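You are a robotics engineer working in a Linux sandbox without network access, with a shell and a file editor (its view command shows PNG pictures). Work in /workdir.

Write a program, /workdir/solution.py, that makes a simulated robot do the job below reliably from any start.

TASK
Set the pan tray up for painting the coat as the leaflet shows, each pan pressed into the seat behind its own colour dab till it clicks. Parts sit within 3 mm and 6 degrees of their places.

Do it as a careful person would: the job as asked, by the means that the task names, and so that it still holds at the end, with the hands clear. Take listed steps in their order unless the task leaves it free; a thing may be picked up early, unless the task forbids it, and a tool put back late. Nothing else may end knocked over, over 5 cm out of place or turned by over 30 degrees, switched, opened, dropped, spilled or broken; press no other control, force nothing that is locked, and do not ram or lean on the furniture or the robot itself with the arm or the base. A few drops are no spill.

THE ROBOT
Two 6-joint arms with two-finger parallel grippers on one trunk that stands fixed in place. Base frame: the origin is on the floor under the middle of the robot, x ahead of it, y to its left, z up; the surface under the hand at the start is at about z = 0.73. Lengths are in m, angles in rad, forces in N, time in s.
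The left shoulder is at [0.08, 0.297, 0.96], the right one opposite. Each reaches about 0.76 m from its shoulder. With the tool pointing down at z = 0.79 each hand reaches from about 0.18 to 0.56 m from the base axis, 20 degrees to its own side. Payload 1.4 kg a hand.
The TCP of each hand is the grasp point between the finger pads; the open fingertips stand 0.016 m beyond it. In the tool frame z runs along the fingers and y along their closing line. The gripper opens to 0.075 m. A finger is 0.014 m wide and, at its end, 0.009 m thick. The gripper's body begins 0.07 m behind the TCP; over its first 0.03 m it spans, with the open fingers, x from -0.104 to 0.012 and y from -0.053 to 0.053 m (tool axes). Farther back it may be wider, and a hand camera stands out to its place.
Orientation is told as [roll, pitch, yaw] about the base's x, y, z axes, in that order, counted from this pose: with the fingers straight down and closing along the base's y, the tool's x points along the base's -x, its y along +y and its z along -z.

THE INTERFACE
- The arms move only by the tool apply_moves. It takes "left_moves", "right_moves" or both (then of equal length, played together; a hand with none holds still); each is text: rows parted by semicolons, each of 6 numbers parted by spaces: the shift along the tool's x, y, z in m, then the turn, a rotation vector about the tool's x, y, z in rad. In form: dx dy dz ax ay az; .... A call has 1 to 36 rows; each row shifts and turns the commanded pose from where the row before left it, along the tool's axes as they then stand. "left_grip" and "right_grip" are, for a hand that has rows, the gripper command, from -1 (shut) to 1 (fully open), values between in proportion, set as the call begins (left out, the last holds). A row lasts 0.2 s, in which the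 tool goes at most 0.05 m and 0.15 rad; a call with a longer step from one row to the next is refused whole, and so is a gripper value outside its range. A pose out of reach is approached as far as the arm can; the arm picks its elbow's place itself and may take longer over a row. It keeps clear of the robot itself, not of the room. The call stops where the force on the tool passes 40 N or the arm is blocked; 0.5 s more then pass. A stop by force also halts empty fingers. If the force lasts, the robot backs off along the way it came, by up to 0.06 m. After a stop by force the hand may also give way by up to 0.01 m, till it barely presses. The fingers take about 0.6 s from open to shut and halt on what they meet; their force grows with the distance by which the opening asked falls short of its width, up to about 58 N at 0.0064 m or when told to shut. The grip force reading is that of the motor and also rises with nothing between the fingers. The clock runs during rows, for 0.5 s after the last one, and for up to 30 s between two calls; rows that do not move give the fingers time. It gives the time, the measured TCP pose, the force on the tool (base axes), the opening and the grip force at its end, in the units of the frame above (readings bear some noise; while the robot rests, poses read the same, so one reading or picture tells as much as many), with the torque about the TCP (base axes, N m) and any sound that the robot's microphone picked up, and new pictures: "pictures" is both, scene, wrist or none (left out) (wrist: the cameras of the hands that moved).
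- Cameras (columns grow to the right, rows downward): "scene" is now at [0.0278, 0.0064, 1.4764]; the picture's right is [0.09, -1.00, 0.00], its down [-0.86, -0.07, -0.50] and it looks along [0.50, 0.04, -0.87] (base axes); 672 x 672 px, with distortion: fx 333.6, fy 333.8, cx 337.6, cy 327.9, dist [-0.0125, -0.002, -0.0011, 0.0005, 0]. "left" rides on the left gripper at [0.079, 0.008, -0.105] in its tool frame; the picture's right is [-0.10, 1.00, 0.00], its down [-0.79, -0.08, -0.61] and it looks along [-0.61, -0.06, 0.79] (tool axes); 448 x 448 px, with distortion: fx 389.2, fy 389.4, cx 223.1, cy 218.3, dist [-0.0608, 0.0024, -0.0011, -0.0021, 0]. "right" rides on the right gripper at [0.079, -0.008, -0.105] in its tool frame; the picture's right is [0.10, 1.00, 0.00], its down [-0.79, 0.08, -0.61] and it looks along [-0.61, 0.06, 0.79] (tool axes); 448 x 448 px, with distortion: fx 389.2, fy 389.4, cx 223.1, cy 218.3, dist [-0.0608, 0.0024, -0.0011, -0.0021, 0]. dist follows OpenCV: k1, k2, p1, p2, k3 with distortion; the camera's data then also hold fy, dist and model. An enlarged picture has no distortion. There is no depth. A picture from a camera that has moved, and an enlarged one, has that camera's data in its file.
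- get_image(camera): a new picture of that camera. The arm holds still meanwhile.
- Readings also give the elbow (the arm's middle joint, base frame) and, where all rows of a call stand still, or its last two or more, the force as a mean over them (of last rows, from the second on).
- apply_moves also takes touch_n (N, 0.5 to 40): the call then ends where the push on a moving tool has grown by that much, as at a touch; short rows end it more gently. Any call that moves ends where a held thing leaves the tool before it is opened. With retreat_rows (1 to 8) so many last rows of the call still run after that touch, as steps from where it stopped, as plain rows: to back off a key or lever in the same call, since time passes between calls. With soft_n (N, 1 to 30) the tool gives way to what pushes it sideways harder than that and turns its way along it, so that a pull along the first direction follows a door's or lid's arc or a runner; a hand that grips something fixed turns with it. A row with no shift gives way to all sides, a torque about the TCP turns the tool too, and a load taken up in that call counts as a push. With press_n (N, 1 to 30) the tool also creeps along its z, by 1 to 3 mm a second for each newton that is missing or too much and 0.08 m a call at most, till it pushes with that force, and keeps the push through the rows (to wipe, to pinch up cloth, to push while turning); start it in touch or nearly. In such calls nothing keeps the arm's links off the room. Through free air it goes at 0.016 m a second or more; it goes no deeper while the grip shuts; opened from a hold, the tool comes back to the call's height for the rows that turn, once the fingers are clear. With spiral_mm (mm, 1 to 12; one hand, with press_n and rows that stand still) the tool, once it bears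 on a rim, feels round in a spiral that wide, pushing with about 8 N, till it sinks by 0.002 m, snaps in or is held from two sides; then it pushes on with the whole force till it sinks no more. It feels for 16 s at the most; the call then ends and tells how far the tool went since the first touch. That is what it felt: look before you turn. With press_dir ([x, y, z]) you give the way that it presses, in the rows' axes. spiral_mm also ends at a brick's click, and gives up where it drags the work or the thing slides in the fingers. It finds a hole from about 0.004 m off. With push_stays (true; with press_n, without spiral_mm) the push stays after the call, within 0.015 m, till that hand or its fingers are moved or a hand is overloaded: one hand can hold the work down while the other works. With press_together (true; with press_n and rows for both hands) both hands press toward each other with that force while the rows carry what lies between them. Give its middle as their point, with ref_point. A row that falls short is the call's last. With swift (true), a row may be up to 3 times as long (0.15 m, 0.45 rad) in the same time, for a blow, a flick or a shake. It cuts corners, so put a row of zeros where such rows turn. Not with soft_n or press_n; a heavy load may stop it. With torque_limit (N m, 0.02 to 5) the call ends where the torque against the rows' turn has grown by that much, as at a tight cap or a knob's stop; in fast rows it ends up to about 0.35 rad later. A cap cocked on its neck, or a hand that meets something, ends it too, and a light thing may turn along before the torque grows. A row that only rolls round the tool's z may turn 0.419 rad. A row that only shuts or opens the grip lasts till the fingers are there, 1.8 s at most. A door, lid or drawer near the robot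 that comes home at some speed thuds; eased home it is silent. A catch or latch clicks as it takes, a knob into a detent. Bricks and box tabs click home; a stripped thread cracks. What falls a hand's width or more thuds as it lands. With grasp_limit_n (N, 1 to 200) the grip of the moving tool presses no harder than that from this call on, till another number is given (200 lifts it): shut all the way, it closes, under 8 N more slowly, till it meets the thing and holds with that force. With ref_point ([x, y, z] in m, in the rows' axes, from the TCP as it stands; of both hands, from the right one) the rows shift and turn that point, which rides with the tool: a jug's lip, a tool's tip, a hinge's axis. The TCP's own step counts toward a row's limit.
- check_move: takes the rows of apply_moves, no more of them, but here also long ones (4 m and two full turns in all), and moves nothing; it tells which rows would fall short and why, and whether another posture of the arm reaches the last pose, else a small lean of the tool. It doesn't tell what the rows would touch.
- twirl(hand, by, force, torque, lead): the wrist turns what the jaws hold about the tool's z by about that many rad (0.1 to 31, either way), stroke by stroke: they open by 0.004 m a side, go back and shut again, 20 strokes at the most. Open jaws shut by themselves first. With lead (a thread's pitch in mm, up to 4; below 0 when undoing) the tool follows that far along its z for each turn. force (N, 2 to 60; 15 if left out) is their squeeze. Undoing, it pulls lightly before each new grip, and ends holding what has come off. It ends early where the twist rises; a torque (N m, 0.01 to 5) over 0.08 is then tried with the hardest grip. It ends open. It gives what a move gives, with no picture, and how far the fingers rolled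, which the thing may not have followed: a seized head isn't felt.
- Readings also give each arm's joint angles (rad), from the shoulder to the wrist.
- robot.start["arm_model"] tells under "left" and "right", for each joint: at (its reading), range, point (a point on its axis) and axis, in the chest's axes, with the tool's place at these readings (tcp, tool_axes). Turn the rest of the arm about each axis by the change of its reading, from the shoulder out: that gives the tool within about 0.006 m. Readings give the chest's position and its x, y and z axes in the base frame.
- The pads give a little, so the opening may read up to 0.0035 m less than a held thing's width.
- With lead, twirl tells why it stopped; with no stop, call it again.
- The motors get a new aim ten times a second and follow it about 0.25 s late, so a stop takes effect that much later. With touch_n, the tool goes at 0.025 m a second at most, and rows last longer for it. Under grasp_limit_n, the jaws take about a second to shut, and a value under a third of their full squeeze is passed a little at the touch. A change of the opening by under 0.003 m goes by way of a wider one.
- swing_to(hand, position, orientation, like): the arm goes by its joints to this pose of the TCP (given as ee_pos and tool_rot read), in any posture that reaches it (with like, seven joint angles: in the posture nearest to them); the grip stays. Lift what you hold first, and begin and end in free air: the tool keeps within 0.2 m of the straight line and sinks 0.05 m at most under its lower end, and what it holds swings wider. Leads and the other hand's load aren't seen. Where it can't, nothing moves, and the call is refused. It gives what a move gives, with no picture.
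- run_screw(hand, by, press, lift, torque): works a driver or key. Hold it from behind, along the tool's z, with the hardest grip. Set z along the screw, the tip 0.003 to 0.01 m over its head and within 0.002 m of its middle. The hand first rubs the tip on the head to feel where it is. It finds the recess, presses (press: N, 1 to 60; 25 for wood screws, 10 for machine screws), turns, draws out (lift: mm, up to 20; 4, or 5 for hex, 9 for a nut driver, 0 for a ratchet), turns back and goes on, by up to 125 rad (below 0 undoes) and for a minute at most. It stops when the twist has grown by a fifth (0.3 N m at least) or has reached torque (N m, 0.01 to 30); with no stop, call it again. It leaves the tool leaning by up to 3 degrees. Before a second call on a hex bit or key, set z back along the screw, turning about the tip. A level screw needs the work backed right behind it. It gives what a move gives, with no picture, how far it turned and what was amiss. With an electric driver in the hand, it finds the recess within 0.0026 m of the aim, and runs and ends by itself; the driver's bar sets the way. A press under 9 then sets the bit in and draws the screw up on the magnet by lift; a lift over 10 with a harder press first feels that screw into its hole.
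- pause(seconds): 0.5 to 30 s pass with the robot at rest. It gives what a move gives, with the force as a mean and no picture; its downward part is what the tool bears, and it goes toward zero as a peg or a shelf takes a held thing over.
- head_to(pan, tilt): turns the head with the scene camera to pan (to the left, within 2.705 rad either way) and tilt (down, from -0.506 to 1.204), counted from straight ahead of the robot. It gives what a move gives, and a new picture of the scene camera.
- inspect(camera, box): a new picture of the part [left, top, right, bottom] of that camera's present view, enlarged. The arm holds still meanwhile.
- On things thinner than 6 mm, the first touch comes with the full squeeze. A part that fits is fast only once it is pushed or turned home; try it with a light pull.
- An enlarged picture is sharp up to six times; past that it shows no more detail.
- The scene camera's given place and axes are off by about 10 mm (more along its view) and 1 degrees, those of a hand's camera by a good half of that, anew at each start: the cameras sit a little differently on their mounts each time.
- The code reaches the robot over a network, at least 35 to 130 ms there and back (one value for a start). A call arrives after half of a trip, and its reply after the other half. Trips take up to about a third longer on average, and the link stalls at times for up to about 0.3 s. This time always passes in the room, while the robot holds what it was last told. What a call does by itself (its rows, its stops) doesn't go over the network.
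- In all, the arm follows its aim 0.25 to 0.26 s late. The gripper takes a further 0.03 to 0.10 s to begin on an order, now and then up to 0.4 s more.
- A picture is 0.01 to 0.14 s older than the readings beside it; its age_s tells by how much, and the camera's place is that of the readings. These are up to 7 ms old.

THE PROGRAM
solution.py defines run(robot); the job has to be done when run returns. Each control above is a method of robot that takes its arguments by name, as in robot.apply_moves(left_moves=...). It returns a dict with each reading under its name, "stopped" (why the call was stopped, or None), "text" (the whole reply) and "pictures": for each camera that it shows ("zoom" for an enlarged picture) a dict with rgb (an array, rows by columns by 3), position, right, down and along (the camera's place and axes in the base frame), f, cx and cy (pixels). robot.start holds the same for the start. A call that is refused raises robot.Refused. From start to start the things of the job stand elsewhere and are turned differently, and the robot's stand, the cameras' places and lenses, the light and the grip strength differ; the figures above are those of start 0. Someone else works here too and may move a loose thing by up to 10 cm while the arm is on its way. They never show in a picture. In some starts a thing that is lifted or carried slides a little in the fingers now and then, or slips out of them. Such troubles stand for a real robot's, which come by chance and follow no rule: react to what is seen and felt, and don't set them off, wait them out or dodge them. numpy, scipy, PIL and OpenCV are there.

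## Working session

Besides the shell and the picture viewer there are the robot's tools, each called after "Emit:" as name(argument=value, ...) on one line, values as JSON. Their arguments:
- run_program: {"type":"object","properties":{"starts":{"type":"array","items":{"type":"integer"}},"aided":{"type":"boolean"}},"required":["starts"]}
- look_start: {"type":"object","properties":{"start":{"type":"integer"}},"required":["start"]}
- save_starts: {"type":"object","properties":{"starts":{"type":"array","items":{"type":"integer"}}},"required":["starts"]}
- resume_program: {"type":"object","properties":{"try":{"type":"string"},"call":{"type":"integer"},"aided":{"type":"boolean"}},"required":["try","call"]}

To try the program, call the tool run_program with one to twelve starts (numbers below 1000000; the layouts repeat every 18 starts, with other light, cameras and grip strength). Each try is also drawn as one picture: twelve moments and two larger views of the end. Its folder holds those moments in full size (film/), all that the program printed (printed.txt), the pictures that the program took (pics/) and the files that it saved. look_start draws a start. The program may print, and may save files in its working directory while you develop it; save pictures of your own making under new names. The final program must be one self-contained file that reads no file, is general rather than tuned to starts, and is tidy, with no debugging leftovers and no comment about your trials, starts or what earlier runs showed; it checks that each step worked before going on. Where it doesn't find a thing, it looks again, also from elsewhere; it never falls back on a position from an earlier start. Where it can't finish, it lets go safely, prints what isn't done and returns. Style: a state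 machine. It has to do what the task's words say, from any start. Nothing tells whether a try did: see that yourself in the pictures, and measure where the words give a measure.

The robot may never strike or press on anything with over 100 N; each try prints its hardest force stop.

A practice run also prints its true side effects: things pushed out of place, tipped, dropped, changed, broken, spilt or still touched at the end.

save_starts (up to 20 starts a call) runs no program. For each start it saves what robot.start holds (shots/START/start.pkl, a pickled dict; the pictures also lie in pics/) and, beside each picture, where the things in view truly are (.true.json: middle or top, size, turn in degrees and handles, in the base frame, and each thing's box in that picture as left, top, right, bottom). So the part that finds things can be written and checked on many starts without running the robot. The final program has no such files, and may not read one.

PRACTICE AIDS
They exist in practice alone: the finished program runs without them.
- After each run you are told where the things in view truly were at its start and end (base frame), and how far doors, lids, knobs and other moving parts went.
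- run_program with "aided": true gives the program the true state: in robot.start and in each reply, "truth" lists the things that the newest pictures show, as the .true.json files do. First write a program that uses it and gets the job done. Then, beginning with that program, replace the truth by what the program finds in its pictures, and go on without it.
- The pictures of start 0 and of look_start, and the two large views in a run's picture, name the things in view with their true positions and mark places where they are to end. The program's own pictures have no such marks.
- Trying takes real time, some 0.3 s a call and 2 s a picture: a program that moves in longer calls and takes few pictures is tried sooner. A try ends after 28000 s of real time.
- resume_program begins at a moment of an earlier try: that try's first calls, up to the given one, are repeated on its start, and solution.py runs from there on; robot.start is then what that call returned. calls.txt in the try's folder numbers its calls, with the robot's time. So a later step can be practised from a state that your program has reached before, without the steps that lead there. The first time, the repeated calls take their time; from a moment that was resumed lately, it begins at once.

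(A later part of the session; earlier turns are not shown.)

```bash
cd /workdir; cat src/p4*.py
```

```text
# ------------------------------------------------------------------------------- the work place

TIPS = np.array([pose()] + [pose(turn=axis * angle) for axis in circle((0, 0, 0), 1, 12) for angle in range(4, 33, 4)])


class Part:
    """A loose thing: how it looks, where it lies (T, None while unknown) and where it belongs."""

    def __init__(self, name, shape, tone, seat, depth):
        self.name, self.shape, self.tone = name, shape, np.array(tone)
        self.look = BLANK_PAN if shape is PAN and unlike(self.tone, np.array(WHITE)) < 1.5 else shape
        self.seat = seat                    # its place in the tray's frame
        self.goal = None                    # and in the world
        self.depth = depth                  # how far it sinks past the rim of its seat
        self.bulk = shape.bulk() * ((1, 0, 1) if shape is BRUSH else 1)
        self.T = None
        self.home = False
        self.clicked = self.fast = False    # a pan: whether it has clicked in, and no catch has let go since
        self.crooked = 0                    # how far it looked turned from its goal
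        self.tries = self.relays = 0
        self.failed = []                    # (arm, tool pose) of the holds that did not work
        self.sought = []                    # the places where a hand's camera did not find it
        self.post = None                    # (arm, tool pose) from which it was seen in its seat

    def off_goal(self, T):
        """The least shift and turn that take a pose of the part to its goal."""
        return gap(T, likest(self.shape, self.goal, T))

    def sits(self, T, leeway=1):
        """Whether a pose of the part is that in its seat, as near as a camera tells."""
        off = self.off_goal(T) / leeway
        return norm(off[:2]) < 1.8 and abs(off[2]) < 2.8 and norm(off[3:]) < 3.8


def likest(shape, T, other):
    """Among the poses that look the same as T, the one turned least from another."""
    if shape.round or shape is BRUSH:
        turn = (inv(T) @ other)[:3, :3]
        a, b = (0, 1) if shape.round else (1, 2)
        return T @ spin(shape.axis, np.degrees(np.arctan2(turn[b, a] - turn[a, b], turn[a, a] + turn[b, b])))
    return max((T @ same for same in shape.same), key=lambda S: np.sum(S[:3, :3] * other[:3, :3]))


def levelled(shape, T):
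    """The nearest pose in which a shape lies flat."""
    if shape is BRUSH:
        return pose(T[:3, 3], Z * np.degrees(np.arctan2(T[1, 0], T[0, 0])))
    up = T[2, :3]
    if shape.round:
        flat = Z * np.sign(up[2]) if abs(up[2]) > 0.7 else up * (1, 1, 0)
    else:
        flat = np.where(abs(up) == abs(up).max(), up, 0)
    turn = Rotation.align_vectors([Z], [T[:3, :3] @ flat / norm(flat)])[0]
    return pose(T[:3, 3], turn.as_matrix() @ T[:3, :3])


def attitudes(shape, tumbled):
    """The turns in which a search tries a shape."""
    if shape is BRUSH:
        return [] if tumbled else [spin(Z, yaw) for yaw in range(2, 362, 4)]
    if shape.round and not tumbled:
        return [pose()] + [spin(Z, yaw) @ spin(X, 20) for yaw in range(0, 360, 45)]
    return [spin(Z, yaw) @ stance for stance in (shape.stances[1:] if tumbled else shape.stances[:1])
            for yaw in range(0, 360 if abs(stance[2, 2]) < 0.5 else 1 if shape.round else 180, 15)]


class World:
    """The tray, the leaflet and the parts, as the cameras have found them."""

    def __init__(self, tray, leaflet, dabs):
        self.mat, self.tray, self.leaflet = tray, None, leaflet

        def part(name, shape, tone, place, floor, depth, yaw=0):
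            return Part(name, shape, tone, pose((*place, floor + shape.half[2]), Z * yaw), depth)

        self.parts = [part(f"pan {k % 5 + 1} of the {('back', 'front')[k // 5]} row", PAN, dab, seat, PLATE, 3.5)
                      for k, (seat, dab) in enumerate(zip(SEATS, dabs))]
        self.parts += [part(f"{name} dipper", DIPPER, STEEL, ring, PLATE, 4.7)
                       for name, ring in zip(("back", "front"), RINGS)]
        self.rest = part("brush rest", REST, BLACK, SLOT, PLATE, 5.6)
        self.parts += [part("mixing dish", DISH, TEAL, RINGS[2], PLATE, 4.7), self.rest]
        self.parts += [part(f"{name} brush", BRUSH, tone, (SLOT[0] + side * NOTCH, BRUSH_MIDDLE),
                            PLATE + NOTCH_FLOOR, 5, 90)
                       for name, tone, side in (("blue", BLUE, 1), ("yellow", YELLOW, -1))]
        self.put_tray(tray)

    def put_tray(self, tray):
        """Notes where the tray is, with the seats and what sits in them."""
        self.tray = tray
        for part in self.parts:
            part.goal = tray @ part.seat
            if part.home:
                part.T = part.goal

    def floor(self, points):
        """The height of the table, the mat or the tray under some points."""
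        heights = np.full(len(points), -MAT_THICKNESS)
        for frame, blocks in ((self.mat, ON_MAT), (self.tray, ON_TRAY)):
            x, y, _ = apply(inv(frame), points).T
            for middle_x, middle_y, half_x, half_y, top in blocks:
                heights[(abs(x - middle_x) <= half_x) & (abs(y - middle_y) <= half_y) & (heights < top)] = top
        return MAT_TOP + heights

    def obstacles(self, but=None):
        """All that a hand must keep clear of, as (pose, half size, whether round); table and mat come first."""
        found = [(frame @ pose((x, y, top - 50)), (half_x, half_y, 50), False)
                 for frame, blocks in ((self.mat, ON_MAT + POSTS), (self.tray, ON_TRAY))
                 for x, y, half_x, half_y, top in blocks]
        found += [(part.T, part.shape.half, part.shape.round)
                  for part in self.parts if part is not but and part.T is not None]
        found += [(self.leaflet @ pose((30, 0, 150)), (35, 215, 160), False),
                  (self.mat @ pose((430, 740, 200)), (300, 300, 600), False),       # the shelf
                  (pose((0, 0, 825)), (ROBOT_FRONT, 430, 17), False)]
        return found + [(pose((60, y, 930)), (62, 62, 90), True) for y in (-300, 300)]

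    def misfit(self, view, part, T):
        """How little the colour seen at a pose is that of the part."""
        spots = apply(T, part.shape.skin)
        spots = spots[view.shows(spots)]
        if len(spots) < 3:
            return 1.0
        tone, eye = view.tones(view.colour(spots)), view.camera[:3, 3] - T[:3, 3]
        if part.shape is PAN and eye @ T[:3, 2] < 0.13 * norm(eye):         # its paint does not show
            return 0.7 + unlike(tone, np.array(WHITE) - (0.3, 0, 0, 0)) / 2
        return unlike(tone, part.tone)

    def rise(self, part, T, footprint=1.0):
        """How far a pose, or each of a stack, must go up for the part to just touch what is under it."""
        under, points = apply(T, footprint * part.bulk), apply(T, part.bulk)
        return (self.floor(under.reshape(-1, 3)).reshape(under.shape[:-1]) - points[..., 2]).max(-1)

    def uneven(self, part, T):
        """Whether a part at this pose lies on or near a step, where it may be tipped."""
        return np.ptp(self.floor(apply(T, 1.2 * part.bulk))) > 0

    def on_tray(self, T):
        return (abs((inv(self.tray) @ T)[:2, 3]) < TRAY.half[:2] + 10).all()

    def laid(self, part, T):
        """A pose put down on what is under it, and levelled unless it is plainly tipped."""
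        flat = levelled(part.shape, T)
        T = flat if part.shape is BRUSH or norm(gap(T, flat)[3:]) < 6 else T
        return raised(T, self.rise(part, T, 0.85))

    def settle(self, view, part, T, thorough):
        """Fits a pose near T in which the part lies level or tipped over an edge: (pose, support)."""
        results = []
        for tipping in (False, True):
            S, sight = T, T[:3, 3] - view.camera[:3, 3]
            for reaches in ((4, 3, 2), (2, 1.5)):
                S = levelled(part.shape, S)
                if tipping:
                    tips = pose(S[:3, 3]) @ TIPS @ pose(turn=S[:3, :3])
                    S = tips[self.rise(part, tips).argmin()]
                footprint = 1 if tipping or part.shape is BRUSH else 0.2
                for _ in range(3):
                    S = pose(0.8 * sight * self.rise(part, S, footprint) / sight[2]) @ S
                lean = 3 if tipping else 0.3
                spread = (4, 4, 0.7, lean, lean, 8)
                S, support, _ = fit([view], part.shape, S, spread, reaches=reaches)
            if thorough:
                S, support, _ = locate(view, part.shape, S, spread)
            results.append((S, support - 0.03 * max(self.rise(part, S, 0.75) - 2, 0)))
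            if part.shape is BRUSH or support < 0.3 or not self.uneven(part, S):
                break
        return max(results, key=lambda result: result[1])

    def sightings(self, view, parts, tumbled):
        """Places in a picture where one of these parts, all of one shape, may lie."""
        shape = parts[0].shape
        tones = [part.tone for part in parts] + ([np.array(WHITE)] if tumbled and shape is PAN else [])
        seen = view.tones(halved(view.smooth))
        tint = np.max([np.exp(-unlike(seen, tone) ** 2 / 2) for tone in tones], axis=0).astype(np.float32) * view.open
        tinted = cv2.erode(tint, np.ones((2, 2))) > 0.5
        turns = [raised(turn, -apply(turn, parts[0].bulk)[:, 2].min()) for turn in attitudes(shape, tumbled)]
        rough = []
        for x, y in itertools.product(range(-150, 400, 150), range(-680, 400, 150)):
            tile = self.mat @ pose((x, y, 0))
            pixels = view.project(apply(tile, corners((-70, -70, 0), (70, 70, 20))))
            (left, top), (right, bottom) = np.clip([pixels.min(0), pixels.max(0)], 0, view.size).astype(int) // 2
            if tinted[top:bottom, left:right].any():
                for turn in turns:
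                    rough += slide(view, shape, tile @ turn, 90, 0, tint, 1 + len(parts) // 2)
        chosen = []
        for _, T in sorted(rough, key=lambda pair: -pair[0]):
            close = sum(norm(T[:3, 3] - other[:3, 3]) < 14 for other in chosen)
            if close < 3 and self.on_table(T):
                chosen.append(T)
                if len(chosen) == 3 * len(parts) + 8:
                    break

        def rated(T, thorough):
            T, support = self.settle(view, parts[0], T, thorough)
            merit = slide(view, shape, T, 0, 0, tint)[0][0]
            unlikely = 0.1 * round(tilt(T) / 90)
            return (0.6 * support + 0.7 * merit) * min(1, view.share(shape, T) + 0.2) - unlikely, view, T

        found = [rated(slide(view, shape, T, 6, 0, tint)[0][1], False) for T in chosen]
        best = []
        for quality, _, T in sorted(found, key=lambda item: -item[0]):
            new = all(norm(gap(likest(shape, T, other), other)) > 10 for other in best)
            if new and quality > 0.45 and min(self.misfit(view, part, T) for part in parts) < 3:
                best.append(T)
        return found + [rated(T, True) for T in best[:len(parts) + 2]]

    def on_table(self, T):
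        x, y, _ = (inv(self.mat) @ T)[:3, 3]
        behind, along, _ = (inv(self.leaflet) @ T)[:3, 3]
        return -230 < x < 480 and y < 440 and not (behind > -8 and abs(along) < 225 + behind / 2)

    def follow_tray(self, views):
        """Finds the tray again, in case that it has been shifted."""
        tries = [self.tray] + [T for yaw in range(-20, 21, 4) for _, T in slide(views[0], TRAY, self.tray @ spin(Z, yaw), 120, 0)]
        T, support, _ = max((fit(views, TRAY, T, (5, 5, 0.01, 0.01, 0.01, 3)) for T in tries), key=lambda result: result[1])
        if support > 0.5 and norm(gap(self.tray, T)) > 1.5:
            self.put_tray(pose((*T[:2, 3], MAT_TOP), Z * gap(pose(), T)[5]))

    def search(self, views):
        """Looks all over the pictures for the parts whose place is not known."""
        known = [(part.shape, part.T) for part in self.parts if part.T is not None]
        for view, thing in itertools.product(views, [(TRAY, self.tray), (MAT, self.mat), (STANDS, self.mat)] + known):
            view.erase(*thing)
        pans, dippers, others = self.parts[:10], self.parts[10:12], self.parts[12:]
        for group in [pans] + [[part] for part in others] + [dippers]:
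            missing = [part for part in group if part.T is None]
            ways = (False, True) if any(part.tries for part in missing) else (False,) if missing else ()
            found = [item for view in views for tumbled in ways for item in self.sightings(view, missing, tumbled)]
            for enough in (0.72, 0.52):
                self.assign(views, [part for part in missing if part.T is None], found, enough)

    def track(self, views, part):
        """Checks that a part is still at its last place. One that was in its seat is only doubted."""
        views = [view for view in views if view.shows(apply(part.T, part.bulk)).all()]
        for view in views:
            view.hide([(other.T, other.shape) for other in self.parts if other is not part and other.T is not None])
            look = part.look.sunk(part.depth) if part.home else part.look
            T, support, _ = locate(view, look, part.T, (4, 4, 0.3, 1, 1, 3), enough=0.7)
            there = support > SURE and self.misfit(view, part, T) < 2.3
            view.hide([])
            if there and part.home:
                part.home = norm(part.off_goal(T)[:2]) < 2.5
            elif there:
                part.T = T
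            if there:
                return
        if views:
            part.T, part.home = part.T if part.post else None, False

    def assign(self, views, parts, found, enough):
        """Gives each part the sighting that suits it best."""
        taken = [part.T for part in self.parts if part.T is not None]
        distinct = []
        for quality, view, T in sorted(found, key=lambda item: -item[0]):
            suits = [quality - 0.03 * self.misfit(view, part, T) ** 2
                     - 0.1 * sum(norm(T[:2, 3] - place) < 15 for place in part.sought) for part in parts]
            if max(suits, default=0) > enough and all(norm(T[:3, 3] - other[:3, 3]) > 15 for other in taken):
                taken.append(T)
                distinct.append((suits, T))
        worth = np.array([suits for suits, _ in distinct]).reshape(len(distinct), len(parts)) - enough
        for row, column in zip(*linear_sum_assignment(np.maximum(worth, 0), maximize=True)):
            if worth[row, column] > 0:
                parts[column].T = distinct[row][1]
                for view in views:
                    view.erase(parts[column].shape, parts[column].T)


def find_tray(view):
    """The tray's rough pose from a picture of the whole table, or None."""
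    rough = [pair for x in (350, 500) for y in (-100, 50, 200) for yaw in (-8, -4, 0, 4, 8)
             for pair in slide(view, TRAY_ON_MAT, pose((x, y, MAT_TOP), Z * yaw), 100, 0)]
    fits = [fit([view], TRAY_ON_MAT, T, (20, 20, 15, 1.5, 1.5, 4))
            for _, T in sorted(rough, key=lambda pair: -pair[0])[:5]]
    T, support, _ = max(fits, key=lambda result: result[1])
    return T if support > 0.45 else None


def refine_tray(views, rough):
    """The tray's pose from enlarged pictures, or None."""
    spread = (20, 20, 15, 1.5, 1.5, 2)
    starts = [T for yaw in (-3, 0, 3) for _, T in slide(views[0], TRAY, rough @ spin(Z, yaw), 80, 0)]
    T, support, _ = max((fit(views, TRAY, T, spread, reaches=(6, 4, 3, 2, 1.5, 1.5)) for T in starts),
                        key=lambda result: result[1])
    return T if support > SURE else None


def take_light(view, tray):
    """Notes the mat's colour in a picture."""
    spots = apply(tray, np.array([(x, y, 0) for x in range(-165, 160, 15) for y in range(-340, 341, 20)
                                  if abs(x) > 110 or abs(y) > 145]))
    spots = spots[view.shows(spots)]
    if len(spots) > 10:
        view.grey = view.colour(spots)


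def find_mount(view, mount, opening):
    """The camera's pose in the tool frame, from the fingers in its picture, or None."""
    hand, tool = hand_shape(opening), view.camera @ inv(mount)
    starts = [T for depth in range(-24, 25, 3) for _, T in slide(view, hand, pose(depth * view.camera[:3, 2]) @ tool, 24)]
    T, support, _ = max((fit([view], hand, T, (5, 5, 5, 0.6, 0.6, 0.6), tool, (8, 6, 4, 3, 2, 1.5)) for T in starts),
                        key=lambda result: result[1])
    return inv(T) @ view.camera if support > 0.8 else None


def find_leaflet(views, tray):
    rough = [pair for view in views for yaw in np.arange(-14, 15, 1.0)
             for pair in slide(view, LEAFLET, tray @ pose((220, 0, -MAT_THICKNESS), Z * yaw)
                               @ spin(Y, LEAFLET_SLANT), 90, 0, count=2)]
    starts = [T for _, T in sorted(rough, key=lambda pair: -pair[0]) if (inv(tray) @ T)[0, 3] > 175][:12]
    fits = [fit(views, LEAFLET, T, (10, 10, 0.3, 0.3, 2, 3)) for T in starts]
    return max(fits, key=lambda result: result[1])[0]


def read_dabs(view, tray):
    patch = np.array([(x - DAB_BEFORE_SEAT, y, PLATE) for x in (-1, 0, 1) for y in (-3, 0, 3, 6)])
    return [view.tones(view.colour(apply(tray, patch + (*seat, 0)))) for seat in SEATS]
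```

View /workdir/runs/026_start14/pics/000_scene.png

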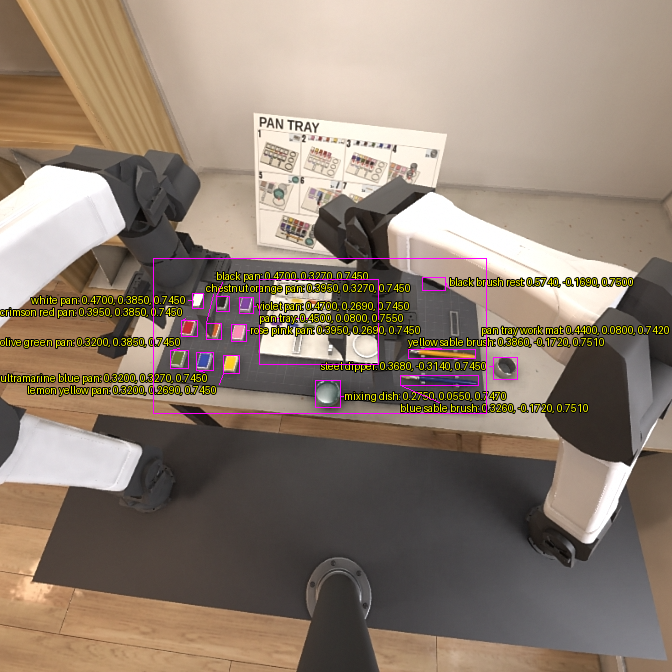

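```bash
cd /workdir; cat src/p7*.py
```

```text
# ----------------------------------------------------------------------------- the state machine

HEAD_AIMS = [(0.0, 1.05), (-0.15, 0.95), (0.15, 1.15)]
ZOOM_SPOTS = [(0, 160, 0), (30, -290, 0)]   # on the mat
LOOKOUTS = [(-250, -1), (230, 1), (-20, 1), (-480, -1)]     # along the mat, and which arm looks from there
TRIES = 10                                  # mishaps with one part before it is given up
# The way along which a part that stands on the rim of its seat is slid: along the tool's x and y.
SWEEP = [(0, 0), (-1.5, 0), (1.5, 0), (0, 1), (0, -1), (-2, 0), (-4, 0), (-1, 0), (2, 0), (4, 0), (0, 0)]
ARM_ERROR = (10, 10, 6, 1.7, 1.7, 1.7)      # how far a hand may be from where it is thought to be
# How far a part may be from where it is thought to be in the tool frame.
JUST_GRASPED, CARRIED, SLID = (0.7, 0.7, 0.7, 1, 1, 1), (0.7, 0.1, 0.7, 0.15, 1, 0.15), (3, 0.3, 3, 0.3, 4, 0.3)
BRUSH_CARRIED, BRUSH_SLID = (0.3, 1.5, 0.1, 0.1, 0.3, 1.5), (0.3, 0.3, 3, 0.3, 4, 0.3)      # along and across it


class Job:
    """Each state does one step, checks it, and gives the next state."""

    def __init__(self, robot):
        self.robot = robot
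        self.arms = [Arm(name, robot.start, self.call) for name in ("left", "right")]
        self.world = self.part = self.leg = self.arm = self.scene = None
        self.boxes = []                     # the parts of the scene camera's picture that are enlarged
        self.backdrops = []                 # those pictures at first, if every part was found in them
        self.mend = pose()                  # takes the scene camera's told pose to its true one
        self.fixes = None                   # what was known of the arm before it went for the part
        self.grip = None                    # the pose of the held part in the tool frame
        self.eased = False                  # whether the held part has been slid into its seat
        self.catches = 0                    # how many hold a pan, by the sounds
        self.mishaps = 0                    # since the last part went home
        self.surveyed = False               # whether the table was looked over since a part was last moved

    def run(self):
        state = self.start
        while state:
            try:
                state = state()
            except Trouble as trouble:
                print(f"{self.part.name if self.part else 'Looking'}: {trouble}")
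                self.mishaps += 1
                state = self.recover if self.world and self.mishaps < 3 * TRIES else self.finish

    def call(self, control, **arguments):
        """Uses a control of the robot, and listens: a pan snaps into its catch, and pops out of it."""
        try:
            reply = getattr(self.robot, control)(**arguments)
        except self.robot.Refused as refusal:
            raise Trouble(f"{control} was refused: {refusal}") from None
        for sound in re.findall("snap|pop", str(reply.get("heard"))) if self.world else []:
            self.catches += 1 if sound == "snap" else -1
            if sound == "pop":
                for part in self.world.parts:
                    part.fast = False
            elif self.part and self.part.shape is PAN:
                self.part.clicked = self.part.fast = True
        return reply

    # States.

    def start(self):
        """Swings the arms out of the way, and finds the tray, the leaflet and the colour dabs."""
        for arm in self.arms:
            arm.follow([arm.rest])
        for pan, down in HEAD_AIMS:
            self.scene = View(self.call("head_to", pan=pan, tilt=down)["pictures"]["scene"])
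            rough = find_tray(self.scene)
            if rough is None:
                continue
            self.boxes = [self.scene.box_round(apply(rough, np.array([spot]))[0], 135) for spot in ZOOM_SPOTS]
            views = self.zooms(rough)
            seen = refine_tray(views, rough)
            if seen is None:
                continue
            tray = pose((*seen[:2, 3], MAT_TOP), Z * gap(pose(), seen)[5])
            self.mend = tray @ inv(seen)
            for view in views + [self.scene]:
                view.camera = self.mend @ view.told
                take_light(view, tray)
            self.world = World(tray, find_leaflet(views, tray), read_dabs(views[0], tray))
            self.world.search(views)
            self.backdrops = views if all(part.T is not None for part in self.world.parts) else []
            return self.choose
        return self.finish

    def survey(self):
        """Looks over the table again with the arms out of the way."""
        world = self.world
        self.park()
        views = self.zooms(world.mat)
        world.follow_tray(views)
        for part in world.parts:
            if part.T is not None and not part.clicked:
                world.track(views, part)
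        if self.part is None or self.part.tries < TRIES / 2:
            for view, earlier in zip(views, self.backdrops):
                view.erase_unchanged(earlier)
        world.search(views)
        self.surveyed = True
        return self.choose

    def seek(self):
        """Looks for a missing part with the hands' cameras."""
        world = self.world
        for along, side in LOOKOUTS:
            self.arm = next(arm for arm in self.arms if arm.side == side)
            self.park(but=self.arm)
            x, y, _ = world.mat[:3, 3]
            self.travel(pose((max(x - 170, 280), y + along, MAT_TOP + 170), DOWN), OPEN)
            view = self.arm.see()
            self.take_bearing(view)
            take_light(view, world.mat)
            view.hide(self.things(but=world.parts))
            world.search([view])
            if self.part.T is not None:
                break
        return self.choose

    def choose(self):
        """Takes the leaflet's next step, and plans how to carry its part. A loose pan comes first."""
        self.part = self.leg = None
        if not all(arm.fixes for arm in self.arms):
            return self.calibrate
        due = self.doubted()[::-1] + [part for part in self.world.parts if not part.home]
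        part = self.part = next((part for part in due if part.tries < TRIES), None)
        if part is None or part.shape is BRUSH and not self.world.rest.home:
            return self.finish if self.surveyed else self.survey
        if part.T is None:
            part.tries += 1
            return self.seek if self.surveyed and part.tries % 2 else self.survey
        if part.post:
            return self.revisit
        self.leg = plan_leg(self.world, self.arms, part)
        if self.leg is None:
            part.tries += 2
            raise Trouble("no hand can get hold of it")
        self.arm, self.fixes = self.leg.arm, self.leg.arm.fixes
        self.park(but=self.arm)
        return self.approach

    def calibrate(self):
        """Measures an arm's camera mount against its fingers, and the arm against the tray."""
        arm = self.arm = next(arm for arm in self.arms[::-1] if not arm.fixes)
        self.park(but=arm)
        base = SHOULDER * (1, arm.side, 0)
        x, y, _ = self.world.tray[:3, 3] - base
        for nearer, aside in ((0, 0), (25, 4), (10, -5)):
            swing = pose(base, Z * (np.degrees(np.arctan2(y, x)) + aside * arm.side))
            self.travel(swing @ pose((min(np.hypot(x, y) - 50, 445) - nearer, 0, MAT_TOP + 90), DOWN), OPEN)
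            view = arm.see()
            mount = find_mount(view, arm.mount, arm.width)
            if mount is None:
                continue
            arm.mount, view.camera = mount, arm.tool @ mount
            if any(self.take_bearing(view, doubt=doubt) for doubt in (1, 1.6, 2.2)):
                return self.choose
        raise Trouble(f"the {arm.name} hand's camera does not make out the fingers and the tray")

    def approach(self):
        """Brings the hand over the part and finds the part there. If it lies otherwise, the plan is void."""
        part, leg = self.part, self.leg
        self.travel(raised(leg.start @ leg.entry, 38), leg.opening)
        if not self.spot(reach=1):
            part.tries += 1
            return self.survey
        off = gap(leg.start, likest(part.shape, part.T, leg.start))
        void = norm(off[:3]) > 4 or norm(off[3:]) > 6 or self.arm.leeway(leg.start @ leg.entry) < 0
        if void and part.tries % 2 == 0:
            part.tries += 1
            return self.choose
        return self.grasp

    def grasp(self):
        """Lowers the fingers round the part and shuts them."""
        arm, part, leg = self.arm, self.part, self.leg
        aim = likest(part.shape, part.T, leg.start) @ leg.entry
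        tips = apply(aim, np.array([(7, 0, 16), (-7, 0, 16)]))[:, 2].min()
        up = Z - aim[:3, 1] * aim[2, 1]     # along the pads
        arm.steer(pose(up / up[2] * (apply(part.T, part.bulk)[:, 2].max() + 6 - tips)) @ aim, 2, 4)
        if not self.spot(reach=0.3):
            raise Trouble("it is not where it was")
        leg.start = likest(part.shape, part.T, leg.start)
        if abs(leg.entry[2, 1]) > 0.1:      # the upper finger must get over the wall first
            arm.steer(raised(leg.start @ leg.entry, 9), 2, 3)
        arm.steer(leg.start @ leg.entry, min(1.5, leg.play / 3), 0.9)
        miss = gap(inv(leg.entry), inv(arm.tool) @ leg.start)
        arm.grip(0)
        self.surveyed = False
        if abs(arm.width - leg.width + 1.5) > 4:
            raise Trouble("the fingers did not close on it")
        self.grip, part.T, self.eased = moved(inv(leg.hold), miss * (1, 0, 1, 0, 1, 0)), None, False
        return self.carry

    def carry(self):
        """Lifts the part, sees how it sits in the fingers, and takes it to over its next place."""
        arm, leg = self.arm, self.leg
        arm.lift(18)
        self.feel(arm.see(), JUST_GRASPED)
        self.travel(self.seating())
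        return self.line_up if leg.last else self.set_down

    def line_up(self):
        """Steers the part to just over its seat, by pictures that show both."""
        arm, part = self.arm, self.part
        for _ in range(5):
            off = self.off_seat()
            if norm(off[:2]) < 2.5 and abs(off[2] - part.depth - 5) < 4.5 and norm(off[3:]) < 2.5:
                break
            arm.steer(raised(self.seating(), part.depth + 5), 1.2, 3)
        return self.press

    def press(self):
        """Lowers the part into its seat. A pan is pressed till it clicks; the others only drop in."""
        arm, part = self.arm, self.part
        arm.sink(self.seating(), 18 if part.shape is PAN else 14, 12)
        sunk = part.fast or self.eased or self.off_seat()[2] < part.depth / 2
        arm.relax(9 if part.fast else 4)
        return self.release if sunk or part.fast else self.ease_in

    def ease_in(self):
        """Slides the part lightly over the rim that it stands on, by pictures, till it drops into its seat."""
        arm, part = self.arm, self.part
        height = self.off_seat()[2]
        rim = arm.tool[2, 3]
        # The camera tells a part's distance poorly, but the rim's height is known.
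        sight = (arm.tool @ self.grip - arm.tool @ arm.mount)[:3, 3]
        bias = sight[:2] / sight[2] * np.clip(height - part.depth, -4, 4)
        for spot in SWEEP:
            for _ in range(8):
                by = gap(arm.tool, self.seating())
                way = by[:2] + bias + arm.tool[:2, :2] @ spot
                if norm(way) < 0.5 or arm.lead[:2] @ way > 12 * norm(way):
                    break
                step = way * np.clip(0.7, 1.2 / norm(way), 2.5 / norm(way))
                arm.nudge(np.r_[step, np.clip(-5 - arm.lead[2], -2, 2), 0.5 * by[3:]])
                self.off_seat()
                if part.fast or arm.tool[2, 3] < rim - min(height, part.depth) / 2:
                    self.eased = True
                    arm.nudge(-0.7 * arm.lead * (1, 1, 0, 0, 0, 0))
                    return self.press
        raise Trouble("it does not go into its seat")

    def set_down(self):
        """Stands the part on the mat."""
        arm, part, leg = self.arm, self.part, self.leg
        self.feel(arm.see())
        aim = leg.end @ inv(self.grip)
        arm.follow([raised(aim, 10)], 10)
        arm.sink(aim, 12, 10)
        arm.relax(4)
        part.relays += 1
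        part.clicked = part.fast = False
        return self.release

    def release(self):
        """Opens the fingers as far as there is room, and draws them up clear of the part."""
        arm, part, leg = self.arm, self.part, self.leg
        obstacles = self.world.obstacles()
        tool = leg.end @ inv(self.grip)
        room = [clearance(obstacles, raised(tool, 2)[None], hand_cloud(leg.width + 2 * play), 2)[0] for play in PLAYS]
        part.T, self.grip = leg.end, None
        arm.grip(leg.width + 2 * max(play for play, left in zip(PLAYS, room) if left >= min(room[0], 1.5)))
        self.withdraw()
        return self.check if leg.last else self.survey

    def revisit(self):
        """Goes back for a close look at a part that may have left its seat."""
        self.arm, tool = self.part.post
        self.park(but=self.arm)
        self.travel(tool, OPEN)
        return self.check

    def check(self):
        """Sees whether the part sits in its seat."""
        arm, part = self.arm, self.part
        view = arm.see()
        known = self.take_bearing(view)
        T, support = self.find(view, 2)
        seen, part.post = known and support > SURE, (arm, arm.tool)
        part.crooked = norm(part.off_goal(T)[3:])
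        part.home = part.clicked and part not in self.doubted() if part.shape is PAN else seen and part.sits(T)
        if part.home:
            part.T, self.mishaps = part.goal, 0
        elif part.shape is PAN and (part.sits(T, 2) if seen else part.clicked):
            return self.secure
        else:
            print(f"{part.name}: it does not sit in its seat")
            part.T, part.post, part.clicked = T if support > SURE else None, None, False
            part.tries += 1
        return self.choose

    def secure(self):
        """Presses on a pan in its seat with the shut fingertips. If it was loose, it clicks."""
        arm, part = self.arm, self.part
        aim = plan_push(self.world, arm, part)
        self.travel(raised(aim, 20), PUSH_OPENING)
        if not self.take_bearing(arm.see()):
            raise Trouble("the hand's camera does not make out the tray")
        arm.steer(raised(aim, 6), 2, 3)
        arm.sink(aim, 22, 14)
        part.home = part.fast = part.clicked = part.fast or part.clicked and part.crooked < 3
        part.tries += 1
        if self.catches < sum(pan.clicked for pan in self.world.parts) and not self.doubted():
            part = max((pan for pan in self.world.parts if pan.clicked), key=lambda pan: pan.crooked)
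            part.home = part.fast = part.clicked = False
        if not part.clicked:
            print(f"{part.name}: it does not click, and is to be set in anew")
            part.post = None
        arm.relax(4)
        self.withdraw()
        return self.choose

    def recover(self):
        """Frees the hand after a mishap: what it still holds is stood on the mat."""
        arm, part, leg = self.arm, self.part, self.leg
        if part:
            part.tries += 1
        if self.holding():
            if part.fast:
                return self.release
            part.failed.append((arm, leg.end @ leg.hold))
            arm.lift(18)
            self.leg = plan_put_down(self.world, part, leg, self.grip)
            self.travel(self.leg.end @ inv(self.grip))
            return self.set_down
        if leg and self.grip is None:
            part.failed.append((arm, leg.start @ leg.entry))
            arm.fixes = self.fixes
        self.grip = None
        if arm:
            self.let_go()
        return self.survey

    def finish(self):
        """Clears the hands away and tells what is left undone."""
        if self.world is None:
            print("Not done: the tray was not found.")
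            return None
        try:
            if self.arm:
                self.let_go()
            self.park()
        except Trouble as trouble:
            print(f"Not done: the arms are not parked; {trouble}")
        for part in self.world.parts:
            if not part.home:
                print(f"Not done: {part.name} is not in its place.")
        if self.catches < sum(part.clicked for part in self.world.parts):
            print("Not done: a pan has popped out of its catch.")
        return None

    # Helpers.

    def holding(self):
        return self.grip is not None and self.arm.width > max(self.leg.width - 5, 1)

    def doubted(self):
        """If a catch has let go: the pans that have clicked, but not since."""
        clicked = [part for part in self.world.parts if part.clicked]
        return [part for part in clicked if not part.fast and self.catches < len(clicked)]

    def zooms(self, mat):
        """Enlarged pictures of the scene camera that together show the table."""
        views = []
        for box in self.boxes:
            view = View(self.call("inspect", camera="scene", box=box)["pictures"]["zoom"])
            view.camera = self.mend @ view.told
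            take_light(view, mat)
            views.append(view)
        return views

    def park(self, but=None):
        for arm in self.arms:
            if arm is not but and norm(arm.tool[:3, 3] - arm.rest[:3, 3]) > 40:
                arm.follow(arm.route(arm.rest, self.world.obstacles(), hand_cloud(arm.width), 18))

    def travel(self, goal, opening=None):
        """Takes the hand, and what it holds, to a pose or as near over it as is safe."""
        arm = self.arm
        if self.grip is None:
            cloud, margin = np.r_[hand_cloud(arm.width), hand_cloud(opening)], 18
        else:
            cloud, margin = np.r_[hand_cloud(arm.width), np.insert(apply(self.grip, self.part.bulk), 3, 0, axis=1)], 12
        arm.follow(arm.route(goal, self.world.obstacles(), cloud, margin), opening=opening)

    def seating(self):
        """The tool's pose that puts the part, as it now sits in the fingers, in its next place."""
        tool = (self.leg.end @ inv(self.grip))[None]
        room = clearance(self.world.obstacles(), tool, hand_cloud(self.leg.width + 2), 1)[0]
        if self.arm.leeway(tool)[0] < -2 or room < -1.5:
            raise Trouble("it sits badly in the fingers")
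        return tool[0]

    def off_seat(self):
        """The shift and turn from its seat to the held part, by a picture that shows both."""
        view = self.arm.see()
        self.feel(view)
        if not self.take_bearing(view) and not self.take_bearing(view, doubt=1.6):
            raise Trouble("the hand's camera does not make out the tray")
        return gap(self.leg.end, self.arm.tool @ self.grip)

    def withdraw(self):
        """Draws the hand straight up from between the parts."""
        arm = self.arm
        clear = arm.tool[2, 3] + 26
        for _ in range(3):
            if arm.tool[2, 3] < clear:
                arm.lift(clear + 5 - arm.tool[2, 3])

    def let_go(self):
        """Opens shut fingers, after lowering what they hold till it stands, and draws a low hand up."""
        arm = self.arm
        if self.grip is not None:
            arm.sink(arm.tool, 12, 10)
        arm.relax(4)
        if arm.opening == 0 and arm.width > 1:
            arm.grip(arm.width + 7)
        if arm.tool[2, 3] < MAT_TOP + 70:
            self.withdraw()

    def things(self, but):
        """The hand and the parts, as (pose, shape), save for some parts."""
        arm = self.arm
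        found = [(arm.tool, hand_shape(arm.width + 3))]
        found += [(part.T, part.shape) for part in self.world.parts if part.T is not None and part not in but]
        if self.grip is not None and self.part not in but:
            found.append((arm.tool @ self.grip, self.part.shape))
        return found

    def take_bearing(self, view, stands=False, doubt=1):
        """Learns where the hand truly is from the tray, or the brush stands, if the picture shows them well."""
        arm, world = self.arm, self.world
        seated = [part for part in world.parts if part.home]
        shape, known, least = ((STANDS, world.mat, 0.6) if stands else
                               (TRAY.holding([(part.seat, part.shape) for part in seated]), world.tray, 0.72))
        view.hide(self.things(but=seated))
        T, support, _ = locate(view, shape, known, doubt * np.array(ARM_ERROR))
        if support > least:
            arm.learn(known @ inv(T) @ arm.tool)
            view.camera = arm.tool @ arm.mount
        return support > least

    def find(self, view, reach):
        """The part's pose and its support, in a picture whose camera's place is well known."""
        part = self.part
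        view.hide(self.things(but=[part]))
        seated = norm(part.off_goal(part.T)[:3]) < 12
        if part.shape is BRUSH:
            T = likest(BRUSH, pose((*part.T[:2, 3], part.goal[2, 3]), part.T[:3, :3]), part.T) if seated else part.T
            return locate(view, BRUSH, T, (reach, reach, 0.1, 0.1, 0.1, 2))[:2]
        return locate(view, part.look.sunk(part.depth) if seated else part.look, part.T, (reach, reach, 4, 5, 5, 5))[:2]

    def spot(self, reach):
        """Whether the part is under the hand. With no better landmark near, it tells where the hand truly is."""
        arm, part, world = self.arm, self.part, self.world
        view, place = arm.see(), part.T[:2, 3]
        on_stands = part.shape is BRUSH and part.T[2, 3] > MAT_TOP + 10
        if self.take_bearing(view) if world.on_tray(part.T) else on_stands and self.take_bearing(view, stands=True):
            part.T, support = self.find(view, 5 * reach)
        else:
            view.hide(self.things(but=[part]))
            lean = 7 if world.uneven(part, part.T) else 1.5
            for doubt in (reach, 1.8 * reach):
                seen, support, _ = locate(view, part.look, part.T, doubt * np.array((10, 10, 6, lean, lean, 6)))
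                if support > SURE:
                    break
            if norm(seen[:2, 3] - place) > 12:
                if not part.tries:
                    return False
                take_light(view, world.mat)
                support *= world.misfit(view, part, seen) < 3 and norm(gap(seen, part.T)[:3]) < 40
            if support > SURE:
                part.T = world.laid(part, pose((*place, 0), seen[:3, :3]))
                arm.learn(part.T @ inv(seen) @ arm.tool)
        if support <= SURE:
            part.T = None
            part.sought.append(place)
        return support > SURE

    def feel(self, view, spread=CARRIED):
        """Measures how the held part sits in the fingers, and so follows it if it slides."""
        arm, part = self.arm, self.part
        if not self.holding():
            raise Trouble("it has slipped from the fingers")
        view.hide(self.things(but=[part]))
        held, look, wider, axes = arm.tool @ self.grip, part.look, SLID, arm.tool[:3, :3]
        if part.shape is BRUSH:
            spread, wider, axes = BRUSH_CARRIED, BRUSH_SLID, levelled(BRUSH, held)[:3, :3]
        elif norm((off := part.off_goal(held))[:2]) < 3:
            look = look.sunk(min(part.depth + off[2], part.depth))
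        seen, support, _ = fit([view], look, held, spread, frame=axes)
        if support < 0.8:
            slid, better, _ = locate(view, look, held, wider, axes)
            seen = slid if better > support + 0.13 else seen
        self.grip = inv(arm.tool) @ seen


def run(robot):
    Job(robot).run()
```

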